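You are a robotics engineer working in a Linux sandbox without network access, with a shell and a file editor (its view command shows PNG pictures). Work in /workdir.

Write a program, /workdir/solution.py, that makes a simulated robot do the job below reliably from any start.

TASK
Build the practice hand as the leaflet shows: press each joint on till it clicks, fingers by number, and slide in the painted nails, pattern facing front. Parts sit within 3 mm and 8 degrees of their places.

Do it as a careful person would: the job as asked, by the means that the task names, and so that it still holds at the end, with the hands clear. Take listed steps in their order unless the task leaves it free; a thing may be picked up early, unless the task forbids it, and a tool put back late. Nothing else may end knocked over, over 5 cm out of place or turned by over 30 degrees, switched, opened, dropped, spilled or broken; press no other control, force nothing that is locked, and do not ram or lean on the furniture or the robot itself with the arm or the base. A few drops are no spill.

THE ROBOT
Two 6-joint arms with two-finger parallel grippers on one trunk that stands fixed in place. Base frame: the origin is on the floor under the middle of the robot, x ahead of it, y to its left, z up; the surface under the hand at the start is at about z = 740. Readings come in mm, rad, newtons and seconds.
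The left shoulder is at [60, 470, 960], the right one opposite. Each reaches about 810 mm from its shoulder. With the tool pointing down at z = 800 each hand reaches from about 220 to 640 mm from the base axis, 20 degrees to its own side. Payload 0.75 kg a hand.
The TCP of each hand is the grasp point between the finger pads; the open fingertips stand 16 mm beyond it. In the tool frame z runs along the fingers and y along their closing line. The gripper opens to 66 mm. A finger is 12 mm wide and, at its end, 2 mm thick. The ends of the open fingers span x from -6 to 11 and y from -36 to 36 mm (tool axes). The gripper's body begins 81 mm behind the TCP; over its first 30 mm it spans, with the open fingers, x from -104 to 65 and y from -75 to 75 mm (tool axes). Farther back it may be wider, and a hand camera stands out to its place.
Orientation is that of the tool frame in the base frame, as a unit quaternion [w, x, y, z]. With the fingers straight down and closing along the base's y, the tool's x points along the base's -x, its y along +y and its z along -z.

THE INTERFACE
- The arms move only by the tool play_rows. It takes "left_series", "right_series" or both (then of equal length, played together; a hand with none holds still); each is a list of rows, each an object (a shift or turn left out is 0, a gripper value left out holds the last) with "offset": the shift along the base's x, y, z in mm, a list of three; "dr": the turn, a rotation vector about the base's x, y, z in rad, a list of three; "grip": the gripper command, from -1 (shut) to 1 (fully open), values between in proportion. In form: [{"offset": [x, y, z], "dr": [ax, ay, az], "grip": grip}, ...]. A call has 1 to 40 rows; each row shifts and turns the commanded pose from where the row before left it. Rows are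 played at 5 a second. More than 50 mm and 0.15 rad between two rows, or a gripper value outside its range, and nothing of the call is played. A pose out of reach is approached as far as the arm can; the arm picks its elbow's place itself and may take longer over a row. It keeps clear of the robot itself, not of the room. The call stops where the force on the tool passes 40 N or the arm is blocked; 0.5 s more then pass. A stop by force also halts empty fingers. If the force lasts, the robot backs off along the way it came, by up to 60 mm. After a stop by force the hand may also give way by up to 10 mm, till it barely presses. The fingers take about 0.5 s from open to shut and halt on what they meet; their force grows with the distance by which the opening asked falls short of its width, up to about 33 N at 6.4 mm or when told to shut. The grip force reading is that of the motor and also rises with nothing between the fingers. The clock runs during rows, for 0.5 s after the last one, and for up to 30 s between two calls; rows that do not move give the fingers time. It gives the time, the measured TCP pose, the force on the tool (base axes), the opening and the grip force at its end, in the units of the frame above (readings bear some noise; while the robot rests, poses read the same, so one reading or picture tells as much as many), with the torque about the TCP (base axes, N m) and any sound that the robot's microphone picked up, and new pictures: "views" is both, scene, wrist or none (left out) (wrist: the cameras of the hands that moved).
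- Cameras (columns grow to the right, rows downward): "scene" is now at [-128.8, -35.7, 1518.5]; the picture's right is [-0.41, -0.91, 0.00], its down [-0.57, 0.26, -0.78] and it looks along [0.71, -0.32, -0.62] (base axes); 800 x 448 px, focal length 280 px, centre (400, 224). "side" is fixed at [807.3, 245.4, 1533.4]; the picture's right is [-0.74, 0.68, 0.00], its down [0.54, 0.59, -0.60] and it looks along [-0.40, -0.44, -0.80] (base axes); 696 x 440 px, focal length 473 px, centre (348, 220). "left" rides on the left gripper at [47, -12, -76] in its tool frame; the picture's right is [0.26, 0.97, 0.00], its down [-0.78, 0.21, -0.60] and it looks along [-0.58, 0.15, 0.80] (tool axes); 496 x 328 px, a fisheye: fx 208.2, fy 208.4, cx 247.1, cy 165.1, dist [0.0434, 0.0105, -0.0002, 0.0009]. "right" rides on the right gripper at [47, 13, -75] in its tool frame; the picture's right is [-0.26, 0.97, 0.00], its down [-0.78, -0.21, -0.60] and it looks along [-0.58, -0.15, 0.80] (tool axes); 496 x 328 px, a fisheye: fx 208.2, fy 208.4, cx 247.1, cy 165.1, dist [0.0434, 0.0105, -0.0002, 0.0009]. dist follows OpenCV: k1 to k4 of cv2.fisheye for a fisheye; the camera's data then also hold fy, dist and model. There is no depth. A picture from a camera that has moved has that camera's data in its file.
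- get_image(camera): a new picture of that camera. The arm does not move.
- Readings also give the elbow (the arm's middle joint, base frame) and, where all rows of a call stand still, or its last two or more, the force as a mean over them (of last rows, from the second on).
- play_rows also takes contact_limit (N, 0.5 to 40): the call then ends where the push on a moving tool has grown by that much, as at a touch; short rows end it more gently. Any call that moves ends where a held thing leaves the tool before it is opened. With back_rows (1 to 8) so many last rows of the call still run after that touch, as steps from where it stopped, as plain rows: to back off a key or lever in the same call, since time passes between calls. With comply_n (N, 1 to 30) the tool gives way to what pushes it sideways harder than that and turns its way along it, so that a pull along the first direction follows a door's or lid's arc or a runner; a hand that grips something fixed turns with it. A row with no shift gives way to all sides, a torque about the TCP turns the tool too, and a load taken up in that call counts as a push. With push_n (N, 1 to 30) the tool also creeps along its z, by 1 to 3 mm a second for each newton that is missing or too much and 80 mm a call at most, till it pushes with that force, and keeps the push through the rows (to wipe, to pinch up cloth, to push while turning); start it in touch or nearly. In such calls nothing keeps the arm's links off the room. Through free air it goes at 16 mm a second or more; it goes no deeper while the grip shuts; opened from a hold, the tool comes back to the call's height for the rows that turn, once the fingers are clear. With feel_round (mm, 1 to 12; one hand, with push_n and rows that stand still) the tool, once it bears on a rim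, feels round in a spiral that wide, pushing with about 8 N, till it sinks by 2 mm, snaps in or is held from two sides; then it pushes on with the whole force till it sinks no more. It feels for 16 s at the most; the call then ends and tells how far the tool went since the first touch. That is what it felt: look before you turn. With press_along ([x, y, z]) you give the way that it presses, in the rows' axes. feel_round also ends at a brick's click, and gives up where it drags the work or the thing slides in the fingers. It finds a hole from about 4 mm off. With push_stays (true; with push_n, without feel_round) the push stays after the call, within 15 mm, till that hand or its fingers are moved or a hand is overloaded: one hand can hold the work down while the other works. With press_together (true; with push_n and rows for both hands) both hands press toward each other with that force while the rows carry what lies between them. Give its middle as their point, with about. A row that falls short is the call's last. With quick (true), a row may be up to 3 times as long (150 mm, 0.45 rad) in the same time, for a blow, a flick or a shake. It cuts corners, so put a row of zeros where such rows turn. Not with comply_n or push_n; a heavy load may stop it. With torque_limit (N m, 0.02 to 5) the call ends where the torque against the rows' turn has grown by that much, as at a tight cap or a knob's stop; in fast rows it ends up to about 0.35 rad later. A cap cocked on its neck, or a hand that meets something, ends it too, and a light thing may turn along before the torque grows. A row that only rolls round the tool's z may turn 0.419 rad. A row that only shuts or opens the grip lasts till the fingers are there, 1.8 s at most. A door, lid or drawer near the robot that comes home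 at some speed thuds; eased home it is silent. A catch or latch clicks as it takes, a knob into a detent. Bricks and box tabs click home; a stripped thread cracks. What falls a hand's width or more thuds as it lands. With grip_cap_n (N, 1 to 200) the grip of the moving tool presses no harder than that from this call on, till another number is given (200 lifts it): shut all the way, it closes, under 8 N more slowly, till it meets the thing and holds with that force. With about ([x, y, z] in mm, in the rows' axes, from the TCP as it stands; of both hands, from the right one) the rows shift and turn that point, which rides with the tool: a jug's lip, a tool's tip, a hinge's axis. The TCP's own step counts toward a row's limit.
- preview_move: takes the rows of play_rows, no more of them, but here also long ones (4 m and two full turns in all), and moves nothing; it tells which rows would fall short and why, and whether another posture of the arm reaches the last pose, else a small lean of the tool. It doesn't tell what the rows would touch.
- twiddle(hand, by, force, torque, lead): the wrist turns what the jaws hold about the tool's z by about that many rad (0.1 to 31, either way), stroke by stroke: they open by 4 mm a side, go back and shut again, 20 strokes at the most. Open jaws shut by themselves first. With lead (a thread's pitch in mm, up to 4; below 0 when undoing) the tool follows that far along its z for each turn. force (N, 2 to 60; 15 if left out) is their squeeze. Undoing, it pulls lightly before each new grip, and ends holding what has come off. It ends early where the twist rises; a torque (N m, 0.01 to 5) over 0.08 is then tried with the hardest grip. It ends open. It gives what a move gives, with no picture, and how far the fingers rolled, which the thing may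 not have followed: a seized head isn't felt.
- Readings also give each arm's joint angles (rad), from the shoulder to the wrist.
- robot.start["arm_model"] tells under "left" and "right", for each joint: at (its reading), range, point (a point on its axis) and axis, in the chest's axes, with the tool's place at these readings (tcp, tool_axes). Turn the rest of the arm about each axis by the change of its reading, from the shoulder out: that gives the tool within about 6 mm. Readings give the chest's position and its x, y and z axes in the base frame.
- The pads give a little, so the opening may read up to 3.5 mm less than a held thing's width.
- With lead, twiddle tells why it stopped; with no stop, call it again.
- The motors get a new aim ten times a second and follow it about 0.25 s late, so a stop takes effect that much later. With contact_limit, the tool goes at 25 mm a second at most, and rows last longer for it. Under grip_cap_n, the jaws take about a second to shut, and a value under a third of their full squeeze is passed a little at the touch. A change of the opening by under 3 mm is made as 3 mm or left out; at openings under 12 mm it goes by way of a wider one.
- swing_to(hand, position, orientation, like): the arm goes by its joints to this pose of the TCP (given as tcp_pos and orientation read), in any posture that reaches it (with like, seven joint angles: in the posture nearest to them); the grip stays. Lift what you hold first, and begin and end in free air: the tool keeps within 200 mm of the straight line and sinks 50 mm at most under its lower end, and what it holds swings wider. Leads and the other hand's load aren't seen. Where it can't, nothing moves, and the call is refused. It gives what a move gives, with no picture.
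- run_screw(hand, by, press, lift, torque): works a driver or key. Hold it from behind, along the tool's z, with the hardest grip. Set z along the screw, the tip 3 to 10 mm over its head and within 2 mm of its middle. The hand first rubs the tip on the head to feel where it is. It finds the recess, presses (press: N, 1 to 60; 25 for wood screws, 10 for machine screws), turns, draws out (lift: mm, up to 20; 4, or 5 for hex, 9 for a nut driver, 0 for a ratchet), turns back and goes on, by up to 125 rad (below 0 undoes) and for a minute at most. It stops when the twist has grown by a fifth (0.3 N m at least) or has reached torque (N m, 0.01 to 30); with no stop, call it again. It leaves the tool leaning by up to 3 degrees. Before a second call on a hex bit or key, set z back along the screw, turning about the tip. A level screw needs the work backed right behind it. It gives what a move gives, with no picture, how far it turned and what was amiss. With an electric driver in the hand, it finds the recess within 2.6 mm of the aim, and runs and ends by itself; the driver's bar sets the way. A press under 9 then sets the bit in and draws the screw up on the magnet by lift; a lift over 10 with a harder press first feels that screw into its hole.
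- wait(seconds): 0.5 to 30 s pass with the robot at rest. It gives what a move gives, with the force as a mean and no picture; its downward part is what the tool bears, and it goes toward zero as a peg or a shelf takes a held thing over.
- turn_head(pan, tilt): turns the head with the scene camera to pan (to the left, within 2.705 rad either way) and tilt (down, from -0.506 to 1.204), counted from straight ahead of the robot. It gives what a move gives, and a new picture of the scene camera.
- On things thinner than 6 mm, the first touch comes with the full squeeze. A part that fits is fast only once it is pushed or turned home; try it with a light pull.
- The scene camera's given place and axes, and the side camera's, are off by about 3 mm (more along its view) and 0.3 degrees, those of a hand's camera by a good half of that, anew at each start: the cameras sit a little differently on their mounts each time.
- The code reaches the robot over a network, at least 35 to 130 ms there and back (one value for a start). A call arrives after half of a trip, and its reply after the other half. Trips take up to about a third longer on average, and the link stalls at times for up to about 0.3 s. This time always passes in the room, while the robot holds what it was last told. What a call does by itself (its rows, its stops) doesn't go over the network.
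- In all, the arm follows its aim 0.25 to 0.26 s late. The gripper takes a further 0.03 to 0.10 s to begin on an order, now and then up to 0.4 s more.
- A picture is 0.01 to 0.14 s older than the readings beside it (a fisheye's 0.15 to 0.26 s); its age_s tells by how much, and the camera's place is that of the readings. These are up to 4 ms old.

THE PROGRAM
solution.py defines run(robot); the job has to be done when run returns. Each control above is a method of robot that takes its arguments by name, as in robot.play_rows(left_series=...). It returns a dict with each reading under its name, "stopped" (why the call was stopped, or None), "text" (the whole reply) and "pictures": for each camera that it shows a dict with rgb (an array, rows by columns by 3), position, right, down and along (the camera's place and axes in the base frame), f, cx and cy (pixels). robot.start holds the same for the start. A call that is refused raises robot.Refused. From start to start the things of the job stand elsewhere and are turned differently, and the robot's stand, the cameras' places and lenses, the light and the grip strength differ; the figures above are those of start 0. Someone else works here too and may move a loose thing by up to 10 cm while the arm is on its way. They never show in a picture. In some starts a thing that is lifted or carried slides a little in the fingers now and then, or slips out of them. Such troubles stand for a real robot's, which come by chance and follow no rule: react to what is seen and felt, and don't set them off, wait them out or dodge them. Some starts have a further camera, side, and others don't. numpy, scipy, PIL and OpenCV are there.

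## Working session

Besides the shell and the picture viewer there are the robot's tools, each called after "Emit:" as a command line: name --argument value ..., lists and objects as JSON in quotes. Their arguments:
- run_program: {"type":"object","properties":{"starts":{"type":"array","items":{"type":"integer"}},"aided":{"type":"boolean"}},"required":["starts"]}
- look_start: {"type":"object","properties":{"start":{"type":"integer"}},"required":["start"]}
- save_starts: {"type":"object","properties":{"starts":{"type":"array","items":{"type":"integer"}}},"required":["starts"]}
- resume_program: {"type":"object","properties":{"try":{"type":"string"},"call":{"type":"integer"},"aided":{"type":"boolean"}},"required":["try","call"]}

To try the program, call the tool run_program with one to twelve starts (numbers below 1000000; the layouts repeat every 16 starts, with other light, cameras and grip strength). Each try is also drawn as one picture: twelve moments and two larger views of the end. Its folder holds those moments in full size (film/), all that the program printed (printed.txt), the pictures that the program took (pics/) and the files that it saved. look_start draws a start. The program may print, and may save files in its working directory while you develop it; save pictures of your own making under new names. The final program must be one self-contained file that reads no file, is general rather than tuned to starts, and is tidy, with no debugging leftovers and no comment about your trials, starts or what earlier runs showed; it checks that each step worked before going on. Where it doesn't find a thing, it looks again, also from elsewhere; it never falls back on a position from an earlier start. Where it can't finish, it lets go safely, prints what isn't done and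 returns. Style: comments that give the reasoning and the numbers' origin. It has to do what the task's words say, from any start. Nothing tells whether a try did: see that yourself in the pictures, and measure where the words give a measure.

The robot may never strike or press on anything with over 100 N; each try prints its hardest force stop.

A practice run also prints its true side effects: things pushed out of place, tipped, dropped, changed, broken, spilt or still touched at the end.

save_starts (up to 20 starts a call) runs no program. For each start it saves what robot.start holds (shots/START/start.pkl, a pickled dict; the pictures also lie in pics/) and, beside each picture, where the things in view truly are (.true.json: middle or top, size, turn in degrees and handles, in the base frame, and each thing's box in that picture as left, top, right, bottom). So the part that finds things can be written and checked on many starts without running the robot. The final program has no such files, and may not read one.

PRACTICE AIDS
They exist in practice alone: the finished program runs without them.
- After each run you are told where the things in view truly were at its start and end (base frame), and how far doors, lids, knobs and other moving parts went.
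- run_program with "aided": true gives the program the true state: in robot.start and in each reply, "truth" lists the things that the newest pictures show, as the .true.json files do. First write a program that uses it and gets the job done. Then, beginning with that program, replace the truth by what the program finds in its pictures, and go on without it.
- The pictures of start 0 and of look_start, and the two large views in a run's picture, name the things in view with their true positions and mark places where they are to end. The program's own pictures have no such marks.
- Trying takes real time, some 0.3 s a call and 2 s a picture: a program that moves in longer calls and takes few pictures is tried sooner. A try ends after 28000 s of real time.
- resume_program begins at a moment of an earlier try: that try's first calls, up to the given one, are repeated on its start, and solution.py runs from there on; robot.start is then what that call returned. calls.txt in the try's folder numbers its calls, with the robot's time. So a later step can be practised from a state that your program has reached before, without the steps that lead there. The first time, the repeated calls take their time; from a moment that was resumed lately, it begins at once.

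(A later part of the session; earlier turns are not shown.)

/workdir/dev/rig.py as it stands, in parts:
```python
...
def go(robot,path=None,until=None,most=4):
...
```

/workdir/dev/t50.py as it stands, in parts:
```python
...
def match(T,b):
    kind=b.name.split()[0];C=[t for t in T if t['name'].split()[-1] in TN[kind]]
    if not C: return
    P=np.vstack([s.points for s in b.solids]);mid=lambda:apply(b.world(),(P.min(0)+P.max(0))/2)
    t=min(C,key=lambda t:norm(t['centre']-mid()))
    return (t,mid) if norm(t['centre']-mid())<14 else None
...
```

Emit:
run_program --starts '[106,107,108,109,110,111]'

```text
start 106: the program ran to its end; ended at 2572 s after 1307 calls; force stops 0; side effects: none; picture: runs/071_start106/film.png
truly, at the start (base frame, mm): wrist cuff middle [482.0, 153.0, 759.0], turned -77.0 degrees; painted nail middle [605.0, -238.0, 769.0], turned -90.0 degrees; painted nail middle [605.0, -318.0, 769.0], turned -90.0 degrees; painted nail middle [605.0, -198.0, 769.0], turned -90.0 degrees; painted nail middle [605.0, -158.0, 769.0], turned -90.0 degrees; painted nail middle [605.0, -278.0, 769.0], turned -90.0 degrees; practice palm middle [588.0, 138.0, 795.0], turned -90.0 degrees; practice thumb middle [447.0, -274.0, 756.0], turned -79.0 degrees; practice fingertip middle [524.0, 87.0, 757.0], turned 36.0 degrees; practice finger middle [490.0, -145.0, 756.0], turned -10.0 degrees; practice fingertip middle [574.0, -212.0, 757.0], turned -170.0 degrees; practice finger middle [475.0, -318.0, 779.0], turned -90.0 degrees; practice fingertip middle [521.0, -240.0, 757.0], turned -179.0 degrees; practice finger middle [475.0, -198.0, 776.0], turned -90.0 degrees; practice fingertip middle [704.0, -343.0, 749.0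], turned 162.0 degrees; practice finger middle [475.0, -238.0, 770.0], turned -90.0 degrees
truly, at the end (base frame, mm): wrist cuff middle [546.0, -45.0, 777.0], turned -89.0 degrees; painted nail middle [540.0, 28.0, 902.0], turned -87.0 degrees; painted nail middle [540.0, -7.0, 951.0], turned -91.0 degrees; painted nail middle [542.0, -33.0, 960.0], turned -92.0 degrees; painted nail middle [540.0, -57.0, 955.0], turned -89.0 degrees; painted nail middle [542.0, -83.0, 942.0], turned -91.0 degrees; practice palm middle [545.0, -29.0, 835.0], turned -89.0 degrees; practice thumb middle [544.0, 28.0, 859.0], turned -86.0 degrees; practice fingertip middle [544.0, 28.0, 887.0], turned -87.0 degrees; practice finger middle [544.0, -7.0, 900.0], turned -87.0 degrees; practice fingertip middle [544.0, -7.0, 936.0], turned -91.0 degrees; practice finger middle [545.0, -32.0, 904.0], turned -91.0 degrees; practice fingertip middle [545.0, -32.0, 945.0], turned -91.0 degrees; practice finger middle [546.0, -58.0, 902.0], turned -88.0 degrees; practice fingertip middle [545.0, -58.0, 940.0], turned -89.0 degrees; practice finger middle [546.0, -83.0, 895.0], turned -89.0 degrees
The hand is built.

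start 107: the program ran to its end; ended at 3369 s after 1666 calls; force stops 1, the hardest at 41 N; side effects: none; picture: runs/071_start107/film.png
truly, at the start (base frame, mm): wrist cuff middle [479.0, 76.0, 759.0], turned -52.0 degrees; painted nail middle [605.0, -238.0, 769.0], turned -90.0 degrees; painted nail middle [605.0, -318.0, 769.0], turned -90.0 degrees; painted nail middle [605.0, -198.0, 769.0], turned -90.0 degrees; painted nail middle [605.0, -158.0, 769.0], turned -90.0 degrees; painted nail middle [605.0, -278.0, 769.0], turned -90.0 degrees; practice palm middle [588.0, 138.0, 795.0], turned -90.0 degrees; practice thumb middle [429.0, -290.0, 749.0], turned 178.0 degrees; practice fingertip middle [558.0, -173.0, 757.0], turned -139.0 degrees; practice finger middle [473.0, -143.0, 756.0], turned -116.0 degrees; practice fingertip middle [562.0, -257.0, 757.0], turned 33.0 degrees; practice finger middle [475.0, -318.0, 779.0], turned -90.0 degrees; practice fingertip middle [565.0, 48.0, 757.0], turned -12.0 degrees; practice finger middle [475.0, -198.0, 776.0], turned -90.0 degrees; practice fingertip middle [600.0, -378.0, 749.0], turned 92.0 degrees; practice finger middle [475.0, -238.0, 770.0], turned -90.0 degrees
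truly, at the end (base frame, mm): wrist cuff middle [544.0, -40.0, 777.0], turned -80.0 degrees; painted nail middle [606.0, -198.0, 769.0], turned -90.0 degrees; painted nail middle [606.0, -158.0, 769.0], turned -90.0 degrees; practice palm middle [541.0, -25.0, 835.0], turned -80.0 degrees; practice thumb middle [532.0, 32.0, 859.0], turned -79.0 degrees; practice fingertip middle [532.0, 32.0, 888.0], turned -78.0 degrees; practice finger middle [538.0, -3.0, 900.0], turned -82.0 degrees; practice fingertip middle [627.0, 40.0, 757.0], turned -85.0 degrees; practice finger middle [542.0, -28.0, 904.0], turned -81.0 degrees; practice fingertip middle [386.0, 21.0, 758.0], turned -92.0 degrees; practice finger middle [546.0, -53.0, 902.0], turned -80.0 degrees; practice fingertip middle [331.0, 22.0, 758.0], turned -107.0 degrees; practice finger middle [550.0, -78.0, 895.0], turned -82.0 degrees; practice fingertip middle [550.0, -78.0, 927.0], turned -83.0 degrees
Trouble: the tip is not in the jaws as it was
Trouble: the tip 2 could not be put on
Not done: tip 2, tip 4, tip 3, nail 1, nail 2, nail 4, nail 3, nail 5

start 108: the program ran to its end; ended at 2265 s after 1123 calls; force stops 1, the hardest at 40 N; side effects: none; picture: runs/071_start108/film.png
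truly, at the start (base frame, mm): wrist cuff middle [512.0, 74.0, 759.0], turned -131.0 degrees; painted nail middle [605.0, -238.0, 769.0], turned -90.0 degrees; painted nail middle [605.0, -318.0, 769.0], turned -90.0 degrees; painted nail middle [605.0, -198.0, 769.0], turned -90.0 degrees; painted nail middle [605.0, -158.0, 769.0], turned -90.0 degrees; painted nail middle [605.0, -278.0, 769.0], turned -90.0 degrees; practice palm middle [588.0, 138.0, 795.0], turned -90.0 degrees; practice thumb middle [475.0, -292.0, 756.0], turned 84.0 degrees; practice fingertip middle [636.0, -181.0, 757.0], turned -110.0 degrees; practice finger middle [475.0, -158.0, 774.0], turned -90.0 degrees; practice fingertip middle [538.0, -198.0, 766.0], turned -90.0 degrees; practice finger middle [461.0, -338.0, 756.0], turned 89.0 degrees; practice fingertip middle [550.0, -231.0, 757.0], turned -128.0 degrees; practice finger middle [475.0, -198.0, 776.0], turned -90.0 degrees; practice fingertip middle [616.0, -346.0, 757.0], turned 96.0 degrees; practice finger middle [475.0, -238.0, 770.0], turned -90.0 degrees
truly, at the end (base frame, mm): wrist cuff middle [543.0, -49.0, 777.0], turned -91.0 degrees; painted nail middle [541.0, 24.0, 902.0], turned -92.0 degrees; painted nail middle [540.0, -11.0, 951.0], turned -94.0 degrees; painted nail middle [540.0, -36.0, 960.0], turned -92.0 degrees; painted nail middle [539.0, -61.0, 955.0], turned -91.0 degrees; painted nail middle [539.0, -87.0, 942.0], turned -92.0 degrees; practice palm middle [544.0, -33.0, 835.0], turned -91.0 degrees; practice thumb middle [545.0, 24.0, 859.0], turned -91.0 degrees; practice fingertip middle [545.0, 24.0, 887.0], turned -92.0 degrees; practice finger middle [544.0, -11.0, 900.0], turned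 -91.0 degrees; practice fingertip middle [544.0, -11.0, 936.0], turned -93.0 degrees; practice finger middle [544.0, -36.0, 904.0], turned -90.0 degrees; practice fingertip middle [544.0, -36.0, 945.0], turned -92.0 degrees; practice finger middle [543.0, -61.0, 902.0], turned -92.0 degrees; practice fingertip middle [543.0, -61.0, 940.0], turned -91.0 degrees; practice finger middle [543.0, -87.0, 895.0], turned -93.0 degrees
Trouble: the right hand was stopped: stopped in row 1 (right hand): the force on the tool passed its limit at 40 N (the readings are from after the stop); the commanded pose is now the measured one
The hand is built.

start 109: the program ran to its end; ended at 2167 s after 1133 calls; force stops 0; side effects: none; picture: runs/071_start109/film.png
truly, at the start (base frame, mm): wrist cuff middle [485.0, 53.0, 759.0], turned 8.0 degrees; painted nail middle [605.0, -238.0, 769.0], turned -90.0 degrees; painted nail middle [605.0, -318.0, 769.0], turned -90.0 degrees; painted nail middle [605.0, -198.0, 769.0], turned -90.0 degrees; painted nail middle [605.0, -158.0, 769.0], turned -90.0 degrees; painted nail middle [605.0, -278.0, 769.0], turned -90.0 degrees; practice palm middle [588.0, 138.0, 795.0], turned -90.0 degrees; practice thumb middle [375.0, -262.0, 748.0], turned -107.0 degrees; practice fingertip middle [583.0, 44.0, 757.0], turned 179.0 degrees; practice finger middle [475.0, -158.0, 774.0], turned -90.0 degrees; practice fingertip middle [538.0, -198.0, 766.0], turned -90.0 degrees; practice finger middle [475.0, -318.0, 779.0], turned -90.0 degrees; practice fingertip middle [578.0, -193.0, 757.0], turned -6.0 degrees; practice finger middle [475.0, -198.0, 776.0], turned -90.0 degrees; practice fingertip middle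 [737.0, -288.0, 749.0], turned 59.0 degrees; practice finger middle [475.0, -238.0, 770.0], turned -90.0 degrees
truly, at the end (base frame, mm): wrist cuff middle [543.0, -49.0, 777.0], turned -89.0 degrees; painted nail middle [539.0, 24.0, 902.0], turned -80.0 degrees; painted nail middle [538.0, -11.0, 951.0], turned -90.0 degrees; painted nail middle [539.0, -36.0, 960.0], turned -92.0 degrees; painted nail middle [541.0, -61.0, 955.0], turned -91.0 degrees; painted nail middle [540.0, -87.0, 942.0], turned -86.0 degrees; practice palm middle [543.0, -33.0, 835.0], turned -90.0 degrees; practice thumb middle [543.0, 25.0, 859.0], turned -88.0 degrees; practice fingertip middle [543.0, 25.0, 887.0], turned -86.0 degrees; practice finger middle [543.0, -10.0, 900.0], turned -89.0 degrees; practice fingertip middle [543.0, -11.0, 936.0], turned -89.0 degrees; practice finger middle [543.0, -36.0, 904.0], turned -91.0 degrees; practice fingertip middle [543.0, -36.0, 945.0], turned -91.0 degrees; practice finger middle [543.0, -61.0, 902.0], turned -92.0 degrees; practice fingertip middle [544.0, -61.0, 940.0], turned -91.0 degrees; practice finger middle [543.0, -86.0, 895.0], turned -91.0 degrees
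Trouble: the tip is not where it was
Trouble: the tip is not where it was
The hand is built.

start 110: the program ran to its end; ended at 2266 s after 1172 calls; force stops 0; side effects: none; picture: runs/071_start110/film.png
truly, at the start (base frame, mm): wrist cuff middle [507.0, 111.0, 759.0], turned 70.0 degrees; painted nail middle [605.0, -238.0, 769.0], turned -90.0 degrees; painted nail middle [605.0, -318.0, 769.0], turned -90.0 degrees; painted nail middle [605.0, -198.0, 769.0], turned -90.0 degrees; painted nail middle [605.0, -158.0, 769.0], turned -90.0 degrees; painted nail middle [605.0, -278.0, 769.0], turned -90.0 degrees; practice palm middle [588.0, 138.0, 795.0], turned -90.0 degrees; practice thumb middle [394.0, -260.0, 748.0], turned 101.0 degrees; practice fingertip middle [541.0, -135.0, 757.0], turned -149.0 degrees; practice finger middle [486.0, -137.0, 756.0], turned -161.0 degrees; practice fingertip middle [580.0, -130.0, 757.0], turned 111.0 degrees; practice finger middle [475.0, -318.0, 779.0], turned -90.0 degrees; practice fingertip middle [577.0, -201.0, 757.0], turned 21.0 degrees; practice finger middle [481.0, -183.0, 756.0], turned -112.0 degrees; practice fingertip middle [667.0, -162.0, 749.0], turned -174.0 degrees; practice finger middle [475.0, -238.0, 770.0], turned -90.0 degrees
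truly, at the end (base frame, mm): wrist cuff middle [540.0, -50.0, 777.0], turned -88.0 degrees; painted nail middle [535.0, 23.0, 902.0], turned -89.0 degrees; painted nail middle [536.0, -12.0, 951.0], turned -91.0 degrees; painted nail middle [536.0, -37.0, 960.0], turned -89.0 degrees; painted nail middle [536.0, -63.0, 955.0], turned -88.0 degrees; painted nail middle [537.0, -88.0, 942.0], turned -89.0 degrees; practice palm middle [540.0, -34.0, 835.0], turned -89.0 degrees; practice thumb middle [539.0, 23.0, 859.0], turned -88.0 degrees; practice fingertip middle [539.0, 23.0, 887.0], turned -90.0 degrees; practice finger middle [540.0, -12.0, 900.0], turned -90.0 degrees; practice fingertip middle [539.0, -12.0, 936.0], turned -91.0 degrees; practice finger middle [540.0, -37.0, 904.0], turned -90.0 degrees; practice fingertip middle [540.0, -37.0, 945.0], turned -90.0 degrees; practice finger middle [540.0, -62.0, 902.0], turned -89.0 degrees; practice fingertip middle [540.0, -62.0, 940.0], turned -89.0 degrees; practice finger middle [541.0, -88.0, 895.0], turned -90.0 degrees
The hand is built.

start 111: the program ran to its end; ended at 2341 s after 1200 calls; force stops 0; side effects: none; picture: runs/071_start111/film.png
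truly, at the start (base frame, mm): wrist cuff middle [487.0, 151.0, 759.0], turned 82.0 degrees; painted nail middle [605.0, -318.0, 769.0], turned -90.0 degrees; painted nail middle [605.0, -198.0, 769.0], turned -90.0 degrees; painted nail middle [605.0, -158.0, 769.0], turned -90.0 degrees; painted nail middle [605.0, -278.0, 769.0], turned -90.0 degrees; practice palm middle [588.0, 138.0, 795.0], turned -90.0 degrees; practice thumb middle [420.0, -285.0, 748.0], turned 25.0 degrees; practice fingertip middle [512.0, -200.0, 757.0], turned 18.0 degrees; practice finger middle [461.0, -145.0, 756.0], turned -90.0 degrees; practice fingertip middle [546.0, -218.0, 757.0], turned -123.0 degrees; practice finger middle [475.0, -318.0, 779.0], turned -90.0 degrees; practice fingertip middle [462.0, -103.0, 757.0], turned -78.0 degrees; practice finger middle [475.0, -198.0, 776.0], turned -90.0 degrees; practice fingertip middle [727.0, -335.0, 749.0], turned 45.0 degrees; practice finger middle [475.0, -238.0, 770.0], turned -90.0 degrees; practice fingertip middle [664.0, -353.0, 750.0], turned 70.0 degrees
truly, at the end (base frame, mm): wrist cuff middle [541.0, -49.0, 777.0], turned -89.0 degrees; painted nail middle [535.0, 24.0, 902.0], turned -83.0 degrees; painted nail middle [537.0, -11.0, 951.0], turned -90.0 degrees; painted nail middle [537.0, -36.0, 960.0], turned -89.0 degrees; painted nail middle [538.0, -62.0, 955.0], turned -90.0 degrees; painted nail middle [538.0, -87.0, 942.0], turned -89.0 degrees; practice palm middle [541.0, -33.0, 835.0], turned -89.0 degrees; practice thumb middle [540.0, 24.0, 859.0], turned -90.0 degrees; practice fingertip middle [540.0, 24.0, 887.0], turned -89.0 degrees; practice finger middle [541.0, -11.0, 900.0],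 turned -89.0 degrees; practice fingertip middle [541.0, -11.0, 936.0], turned -90.0 degrees; practice finger middle [541.0, -36.0, 904.0], turned -89.0 degrees; practice fingertip middle [541.0, -36.0, 945.0], turned -90.0 degrees; practice finger middle [541.0, -61.0, 902.0], turned -90.0 degrees; practice fingertip middle [541.0, -62.0, 940.0], turned -90.0 degrees; practice finger middle [542.0, -87.0, 895.0], turned -90.0 degrees
Trouble: the tip was in the jaws the wrong way
The hand is built.
```

```bash
cd /workdir; ls runs/071_start107; head -c 1500 runs/071_start107/calls.txt; echo; ls runs/071_start107/pics | wc -l; ls runs/071_start107/pics | sed -n 1,12p; cat runs/071_start107/printed.txt; cat runs/071_start107/pics/010_right.json 2>/dev/null | head -40
```

```text
calls.txt
film
film.png
pics
printed.txt
solution.py
1 3.1 s play_rows
2 6.5 s play_rows
3 7.8 s turn_head
4 11.9 s play_rows
5 12.7 s play_rows
6 15.9 s play_rows
7 16.7 s play_rows
8 20.8 s play_rows
9 21.6 s play_rows
10 26.3 s play_rows
11 27.1 s play_rows
12 31.0 s play_rows
13 31.8 s play_rows
14 34.8 s play_rows
15 35.5 s play_rows
16 39.5 s play_rows
17 40.3 s play_rows
18 43.5 s play_rows
19 44.3 s play_rows
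20 50.4 s play_rows
21 51.2 s play_rows
22 54.7 s play_rows
23 58.5 s play_rows
24 59.3 s play_rows
25 61.8 s play_rows
26 62.6 s play_rows
27 66.5 s play_rows
28 67.3 s play_rows
29 72.2 s play_rows
30 73.0 s play_rows
31 76.9 s play_rows
32 77.7 s play_rows
33 82.8 s play_rows
34 83.6 s play_rows
35 89.7 s play_rows
36 90.5 s play_rows
37 124.3 s play_rows
38 129.3 s play_rows
39 130.1 s play_rows
40 132.4 s play_rows
41 133.2 s play_rows
42 137.5 s play_rows
43 142.3 s play_rows
44 143.1 s play_rows
45 149.7 s play_rows
46 154.5 s play_rows
47 155.3 s play_rows
48 157.7 s play_rows
49 159.3 s play_rows
50 160.7 s play_rows
51 162.3 s play_rows
52 163.9 s play_rows
53 165.8 s play_rows
54 166.6 s play_rows
55 169.7 s play_rows
56 170.6 s play_rows
57 172.5 s play_rows
58 176.9 s play_rows
59 177.7 s play_rows
60 178.6 s play_rows
61 180.1 s play_rows
62 181.7 s play_rows
63 183.1 s play_rows
64 184.5 s play_rows
65 185.9 s play_rows
66 186.7 s play_rows
67 187.6 s play_rows
68 189.3 s play_rows
69 190.7 s play_rows
70 192.3 s play_rows
71 193.7 s play_rows
72 195.5 s play_rows
73 197.1 s play_rows
74 199.3 s play
796
000_left.json
000_left.png
000_right.json
000_right.png
000_scene.json
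000_scene.png
000_side.json
000_side.png
004_scene.json
004_scene.png
006_right.json
006_right.png
Trouble: the tip is not in the jaws as it was
Trouble: the tip 2 could not be put on
Not done: tip 2, tip 4, tip 3, nail 1, nail 2, nail 4, nail 3, nail 5
```

View /workdir/runs/071_start107/film.png

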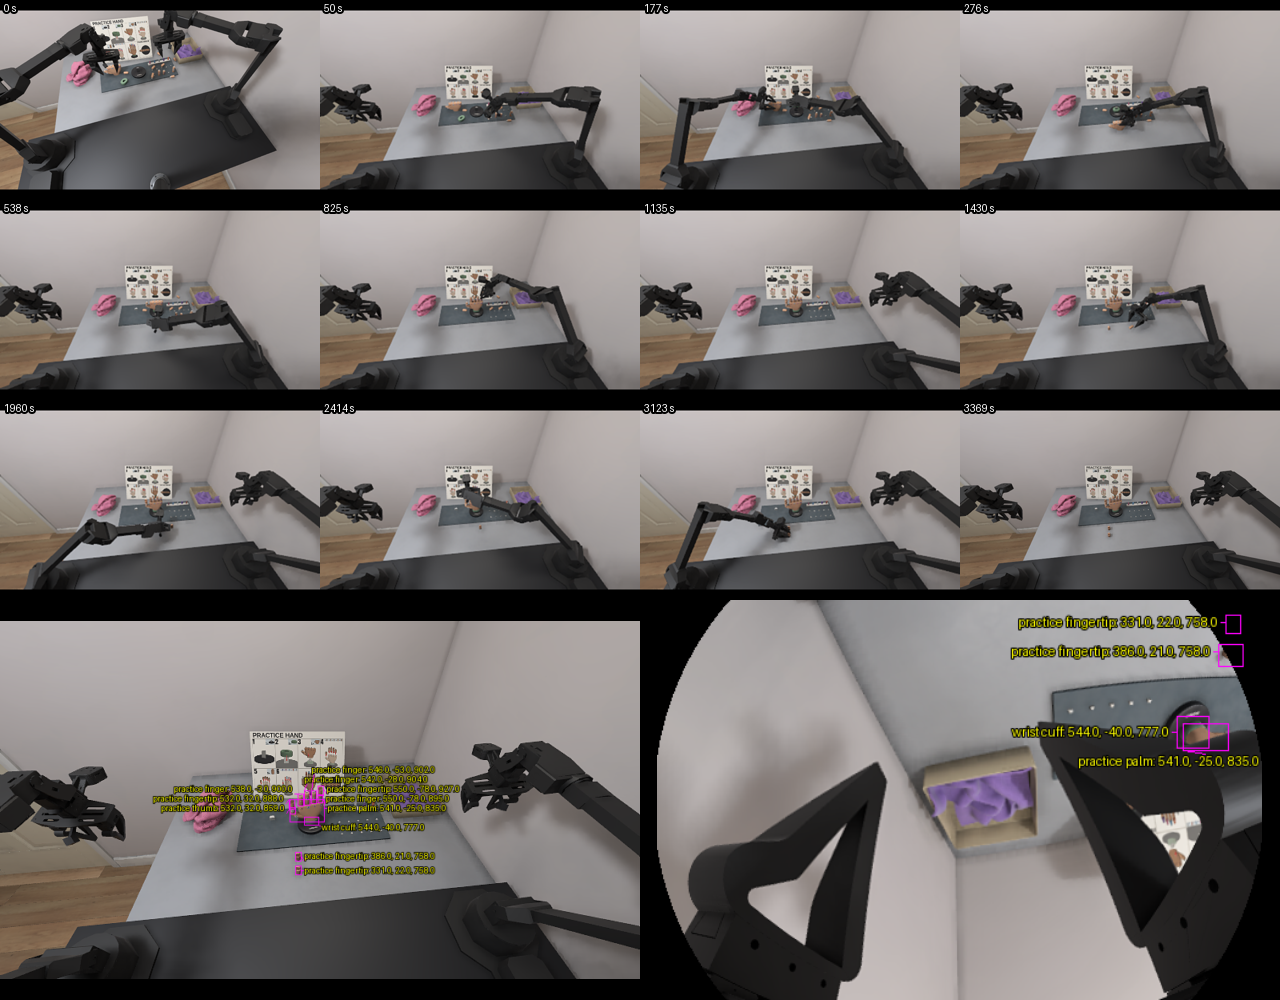

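```bash
cd /workdir; cat runs/071_start107/pics/006_right.json | tr -d '\n ' | cut -c1-700; echo; cat > dev/sheet.py <<'E'
import sys,glob,re,cv2,numpy as np
run=sys.argv[1];a,b=int(sys.argv[2]),int(sys.argv[3]);step=int(sys.argv[4]) if len(sys.argv)>4 else 1
F=sorted([(int(re.match(r'(\d+)_',f.split('/')[-1])[1]),f) for f in glob.glob('/workdir/runs/%s/pics/*.png'%run)])
F=[(n,f) for n,f in F if a<=n<=b][::step];cols=int(sys.argv[5]) if len(sys.argv)>5 else 8
w=1984//cols;h=w*328//496;T=[]
for n,f in F:
    im=cv2.resize(cv2.imread(f),(w,h),interpolation=cv2.INTER_AREA);cv2.putText(im,'%d%s'%(n,f.split('_')[-1][0]),(2,14),0,.5,(0,255,255),1);T.append(im)
T+=[T[0]*0]*(-len(T)%cols)
cv2.imwrite('/workdir/v/a.png',np.vstack([np.hstack(T[i:i+cols]) for i in range(0,len(T),cols)]));print(len(F))
E
python dev/sheet.py 071_start107 700 1010 1; awk '{d=$2-p; if(d>9) print $1,$2,d; p=$2}' runs/071_start107/calls.txt | tr '\n' ';'
```

```text
{"position":[434.1,-192.9,961.0],"right":[-0.3101,0.9505,0.0177],"down":[0.7229,0.2237,0.6537],"along":[0.6174,0.2155,-0.7565],"f":208.2,"cx":247.1,"cy":165.1,"fy":208.4,"dist":[0.0434,0.0105,-0.0002,0.0009],"model":"fisheye","age_s":0.2}

70
37 124.3 33.8;227 495.6 9.1;500 1031.9 9;534 1135.3 18.9;562 1216.5 23;654 1430.2 11.1;817 1786.0 10.4;
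```

View /workdir/v/a.png

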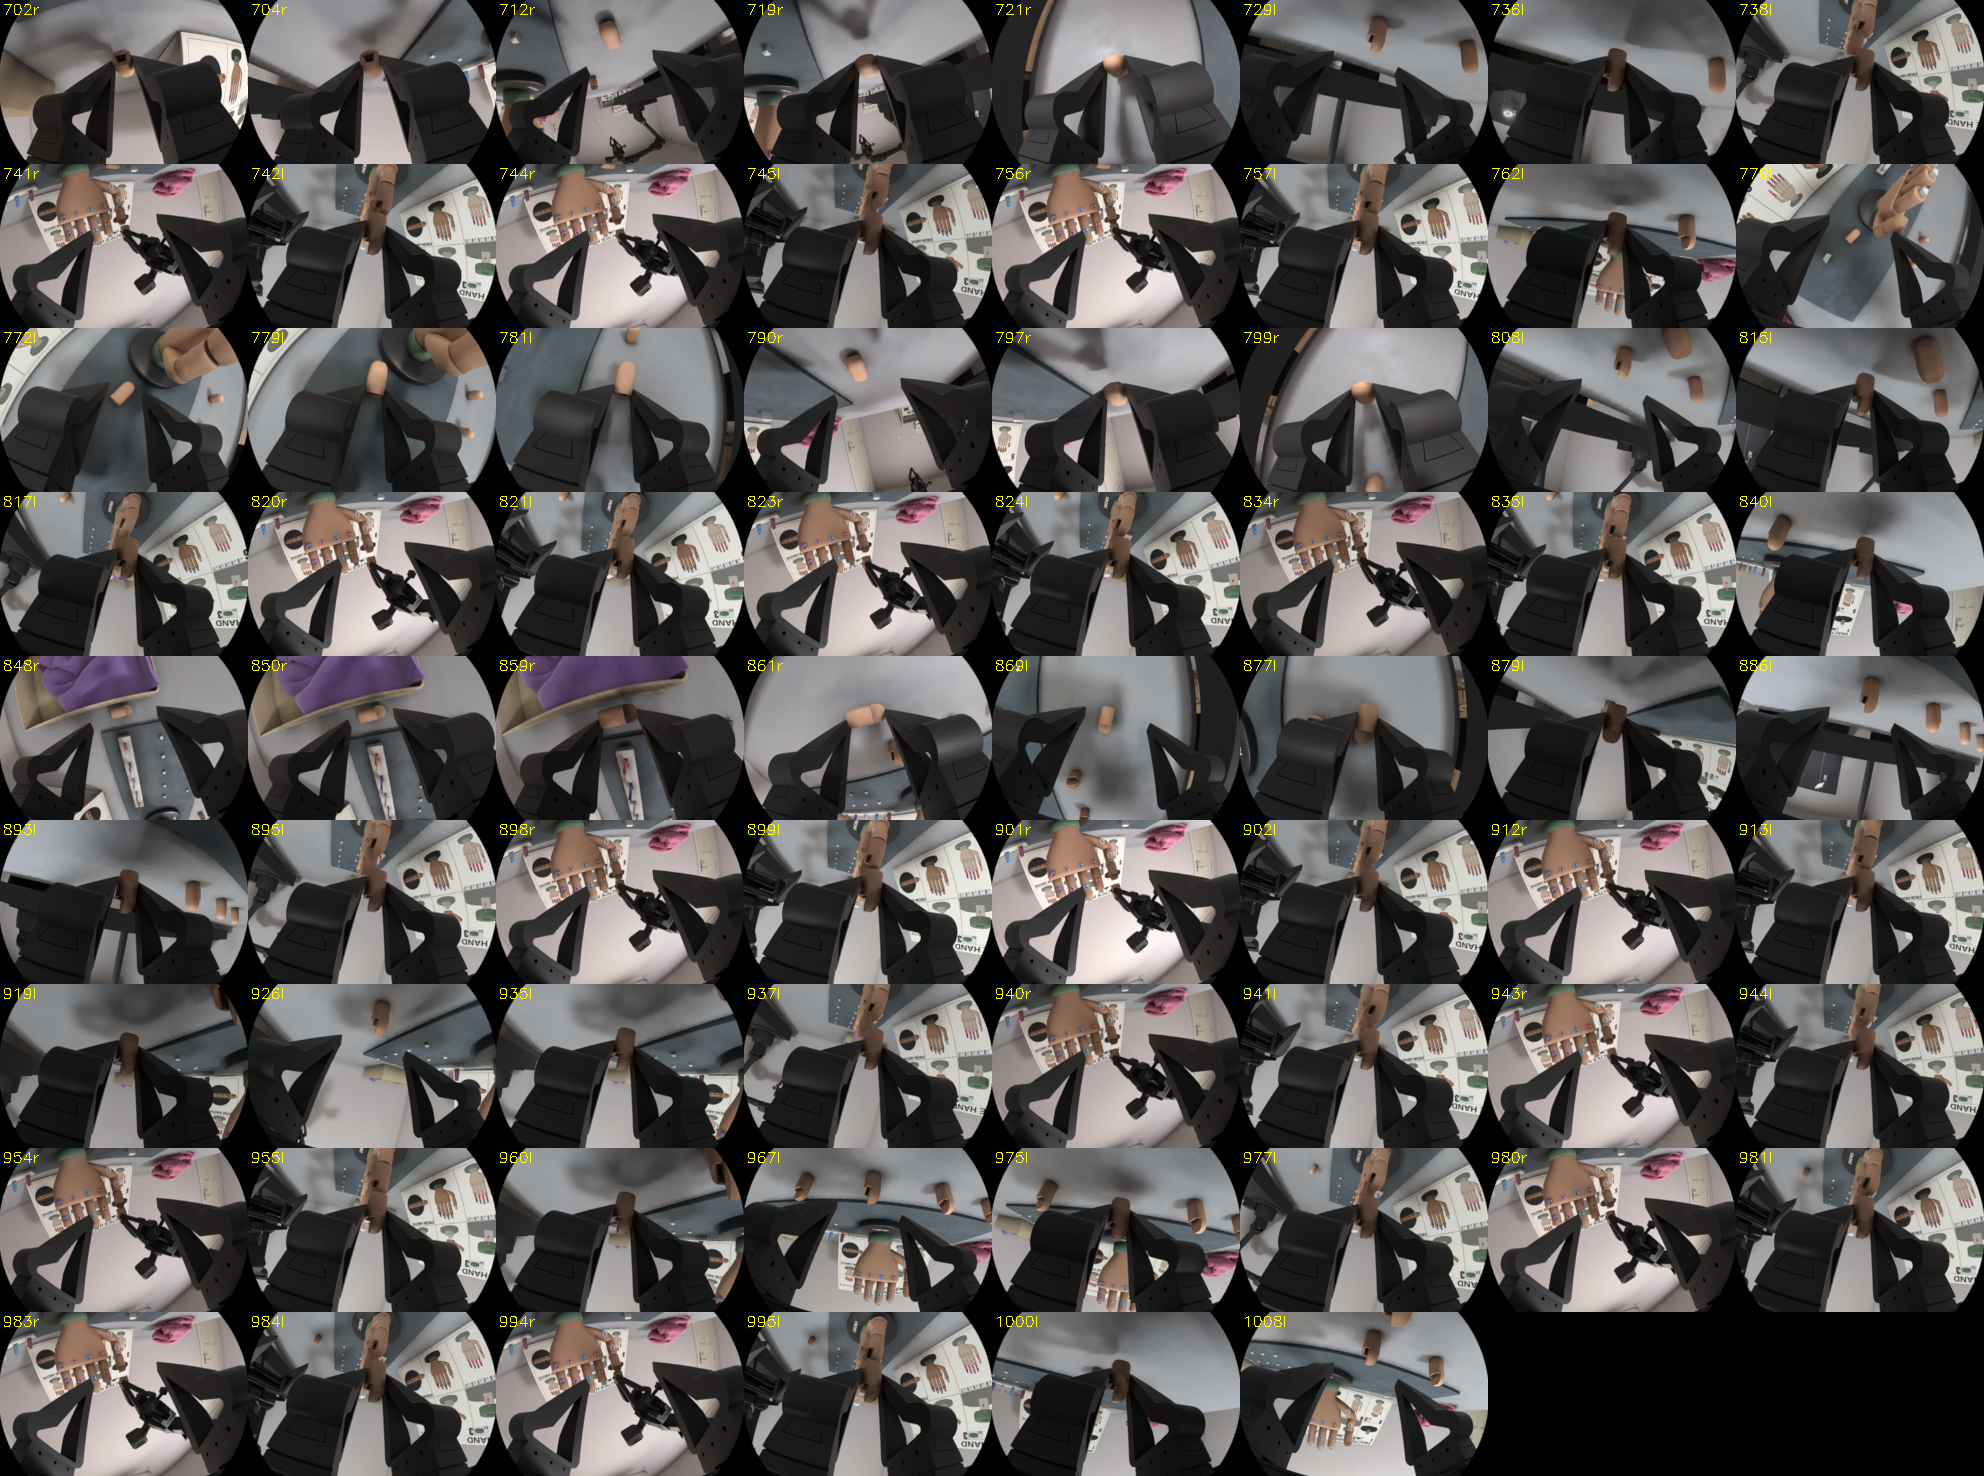

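```bash
cd /workdir; python dev/sheet.py 071_start107 440 700 1
```

```text
68
```

View /workdir/v/a.png

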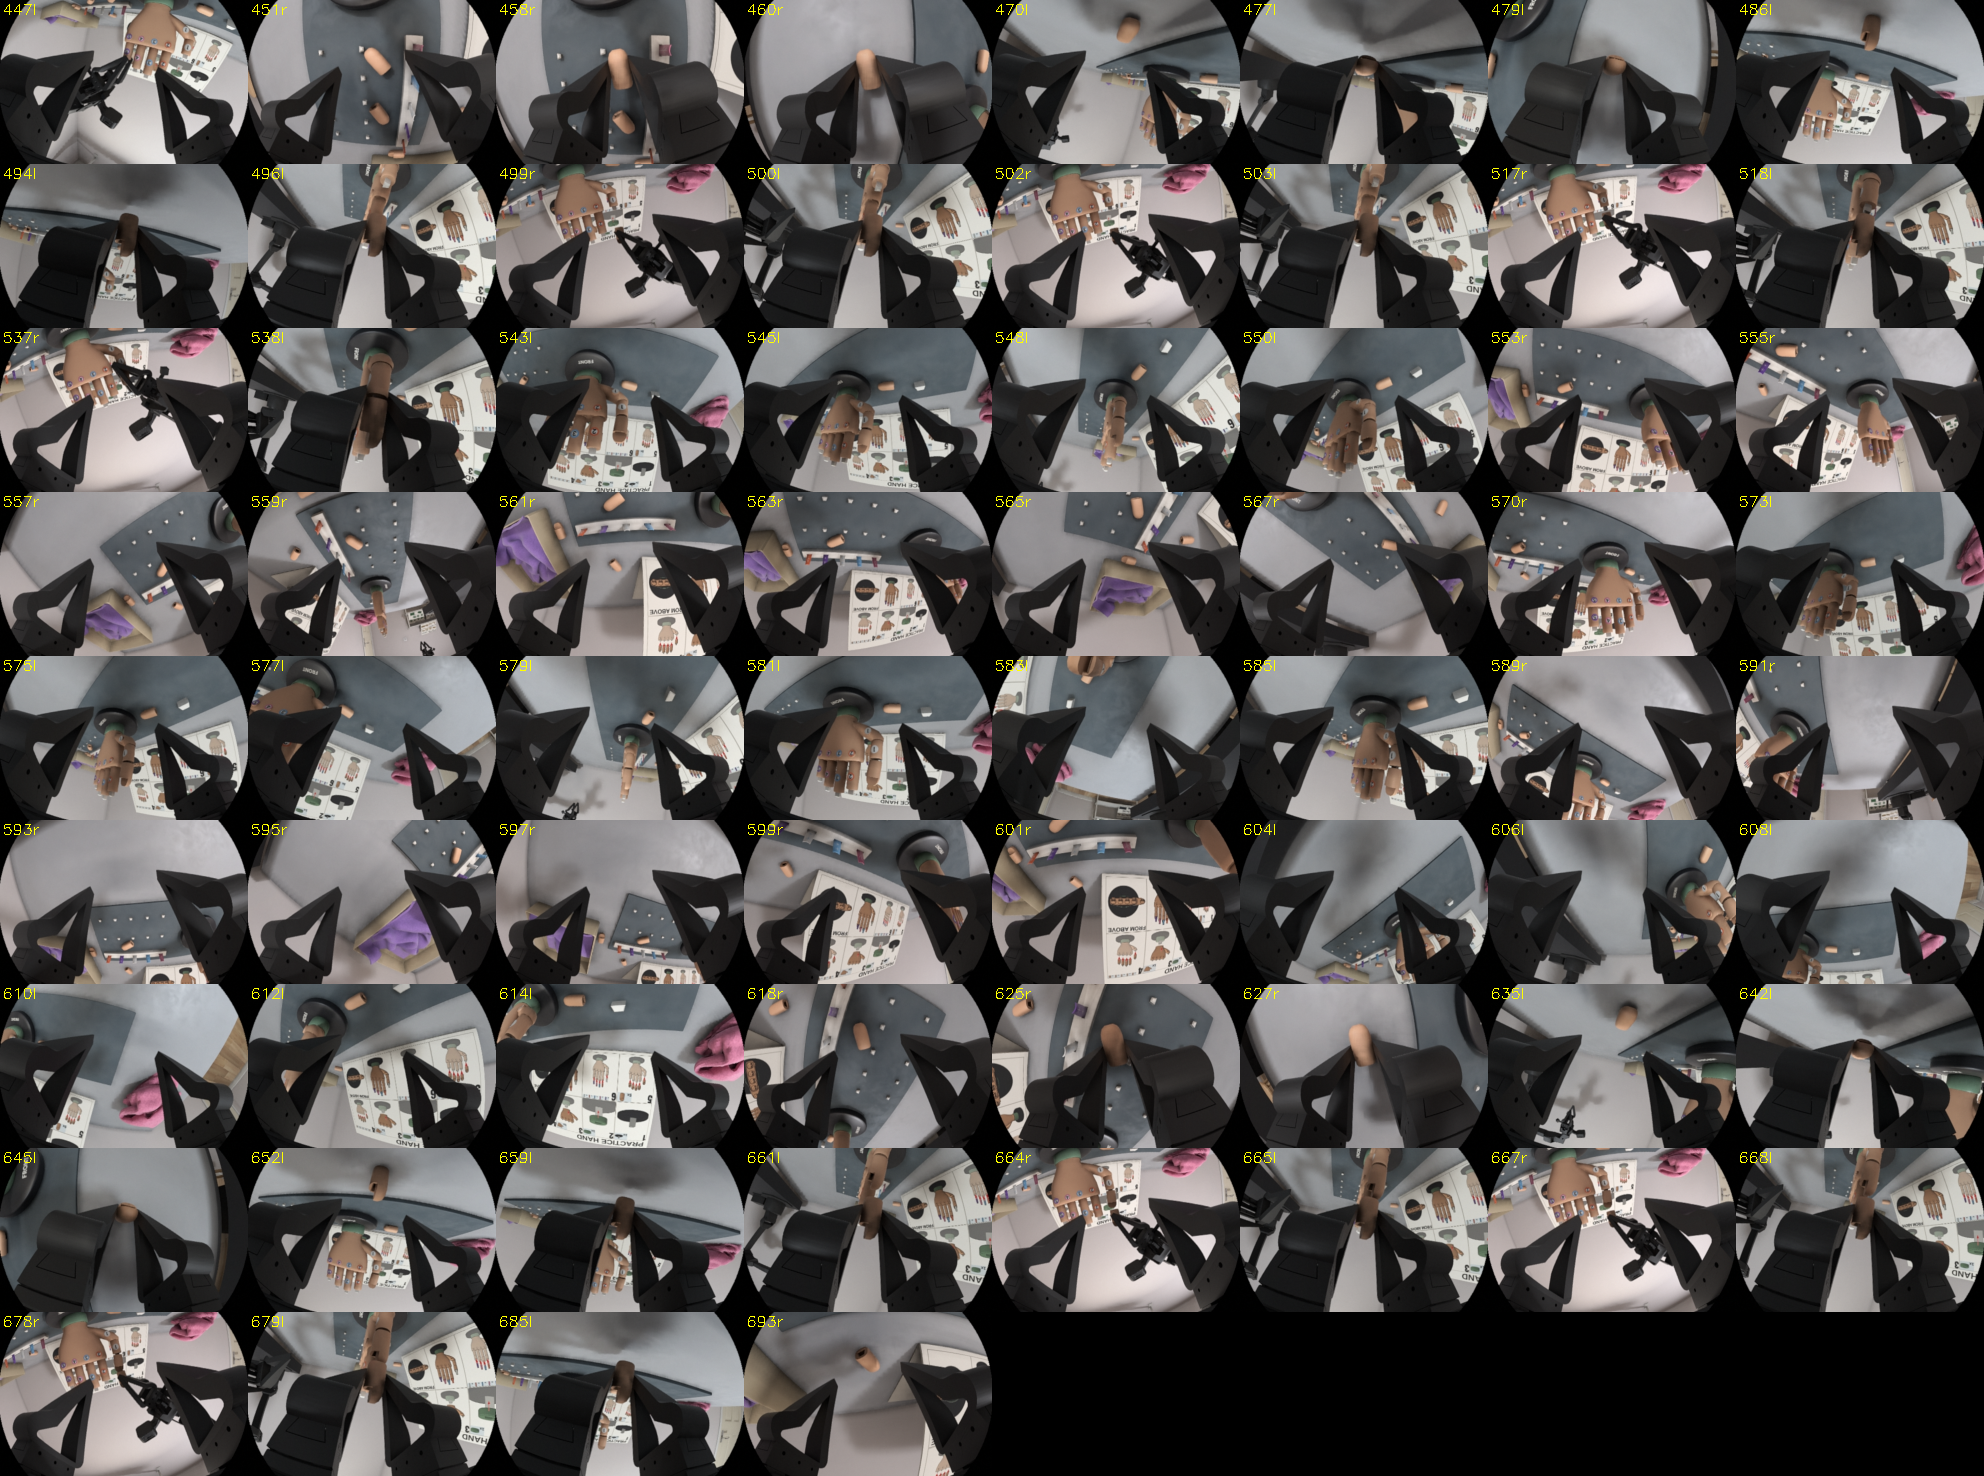

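```bash
cd /workdir; sed -n 515,542p runs/071_start107/calls.txt | tr '\n' ';'; python - <<'E'
import cv2,numpy as np
d='/workdir/runs/071_start107/pics/'
def c(f,x,y,w=120,h=120): return cv2.resize(cv2.imread(d+f)[y:y+h,x:x+w],None,fx=4,fy=4,interpolation=cv2.INTER_CUBIC)
cv2.imwrite('/workdir/v/a.png',np.vstack([np.hstack([c('517_right.png',170,20),c('537_right.png',170,10),c('664_right.png',180,30),c('994_right.png',180,20)]),np.hstack([c('518_left.png',190,70),c('538_left.png',190,110),c('543_left.png',180,130),c('581_left.png',200,140)])]))
E
cat > solution.py <<'E'
import sys; sys.path.insert(0,'/workdir/dev')
from rig import *
def run(robot):
    go(robot,until='tip 5',most={'tip 1':2})
E
```

```text
515 1066.9 s play_rows;516 1067.7 s play_rows;517 1074.0 s play_rows;518 1074.8 s play_rows;519 1078.5 s play_rows;520 1082.3 s play_rows;521 1083.1 s play_rows;522 1085.7 s play_rows;523 1086.5 s play_rows;524 1090.4 s play_rows;525 1091.2 s play_rows;526 1096.2 s play_rows;527 1096.9 s play_rows;528 1101.1 s play_rows;529 1101.9 s play_rows;530 1107.4 s play_rows;531 1108.2 s play_rows;532 1115.6 s play_rows;533 1116.4 s play_rows;534 1135.3 s play_rows;535 1138.9 s play_rows;536 1139.7 s play_rows;537 1143.1 s play_rows;538 1143.9 s play_rows;539 1148.4 s play_rows;540 1149.2 s play_rows;541 1151.9 s play_rows;542 1152.7 s play_rows;
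```

View /workdir/v/a.png

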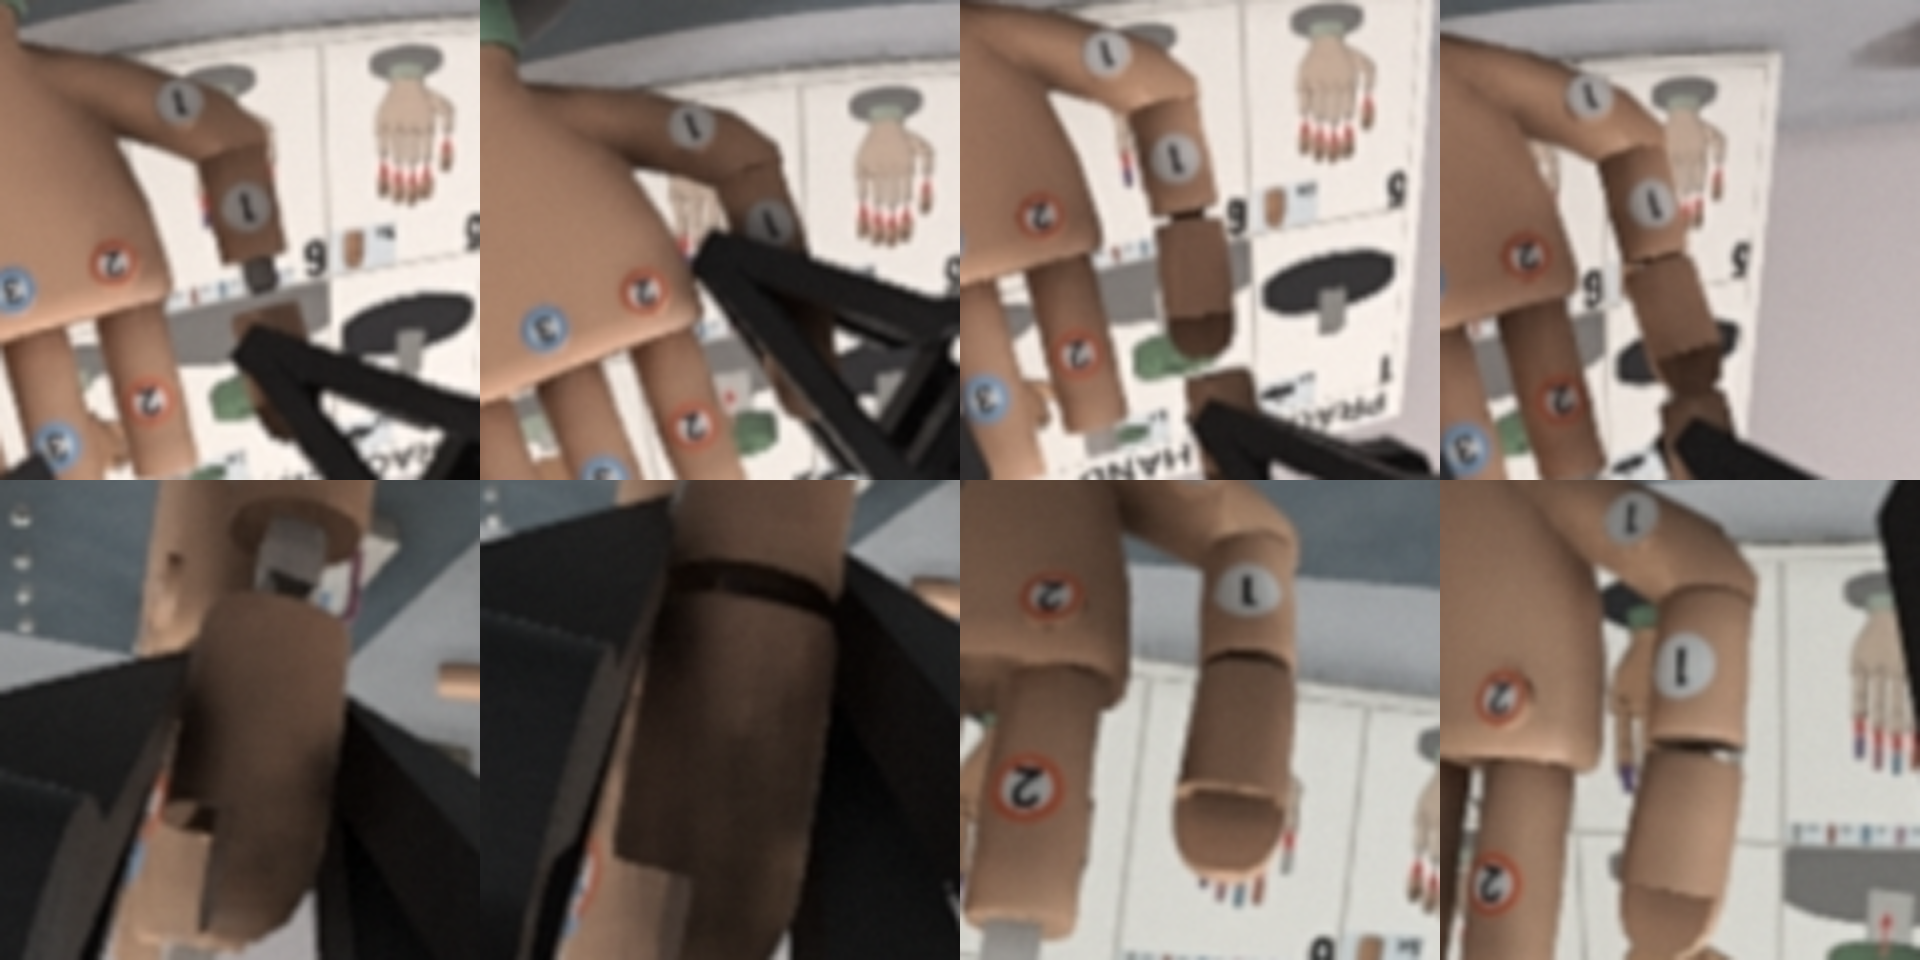

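Emit:
run_program --starts '[107]' --aided true

```text
start 107: the program ran to its end; ended at 1030 s after 509 calls; force stops 0; side effects: none; picture: runs/072_start107/film.png
truly, at the start (base frame, mm): wrist cuff middle [479.0, 76.0, 759.0], turned -52.0 degrees; painted nail middle [605.0, -238.0, 769.0], turned -90.0 degrees; painted nail middle [605.0, -318.0, 769.0], turned -90.0 degrees; painted nail middle [605.0, -198.0, 769.0], turned -90.0 degrees; painted nail middle [605.0, -158.0, 769.0], turned -90.0 degrees; painted nail middle [605.0, -278.0, 769.0], turned -90.0 degrees; practice palm middle [588.0, 138.0, 795.0], turned -90.0 degrees; practice thumb middle [429.0, -290.0, 749.0], turned 178.0 degrees; practice fingertip middle [558.0, -173.0, 757.0], turned -139.0 degrees; practice finger middle [473.0, -143.0, 756.0], turned -116.0 degrees; practice fingertip middle [562.0, -257.0, 757.0], turned 33.0 degrees; practice finger middle [475.0, -318.0, 779.0], turned -90.0 degrees; practice fingertip middle [565.0, 48.0, 757.0], turned -12.0 degrees; practice finger middle [475.0, -198.0, 776.0], turned -90.0 degrees; practice fingertip middle [600.0, -378.0, 749.0], turned 92.0 degrees; practice finger middle [475.0, -238.0, 770.0], turned -90.0 degrees
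truly, at the end (base frame, mm): wrist cuff middle [541.0, -50.0, 777.0], turned -90.0 degrees; painted nail middle [604.0, -239.0, 769.0], turned -90.0 degrees; painted nail middle [604.0, -319.0, 769.0], turned -90.0 degrees; painted nail middle [604.0, -199.0, 769.0], turned -90.0 degrees; painted nail middle [604.0, -159.0, 769.0], turned -90.0 degrees; painted nail middle [604.0, -279.0, 769.0], turned -90.0 degrees; practice palm middle [541.0, -34.0, 835.0], turned -91.0 degrees; practice thumb middle [542.0, 24.0, 859.0], turned -90.0 degrees; practice fingertip middle [542.0, 24.0, 887.0], turned -89.0 degrees; practice finger middle [542.0, -11.0, 900.0], turned -91.0 degrees; practice fingertip middle [561.0, -258.0, 757.0], turned 33.0 degrees; practice finger middle [541.0, -37.0, 904.0], turned -91.0 degrees; practice fingertip middle [565.0, 47.0, 757.0], turned -13.0 degrees; practice finger middle [541.0, -62.0, 902.0], turned -92.0 degrees; practice fingertip middle [600.0, -378.0, 749.0], turned 92.0 degrees; practice finger middle [541.0, -87.0, 895.0], turned -91.0 degrees
stopped early
calls 509 real 1565 s cpu 103
```

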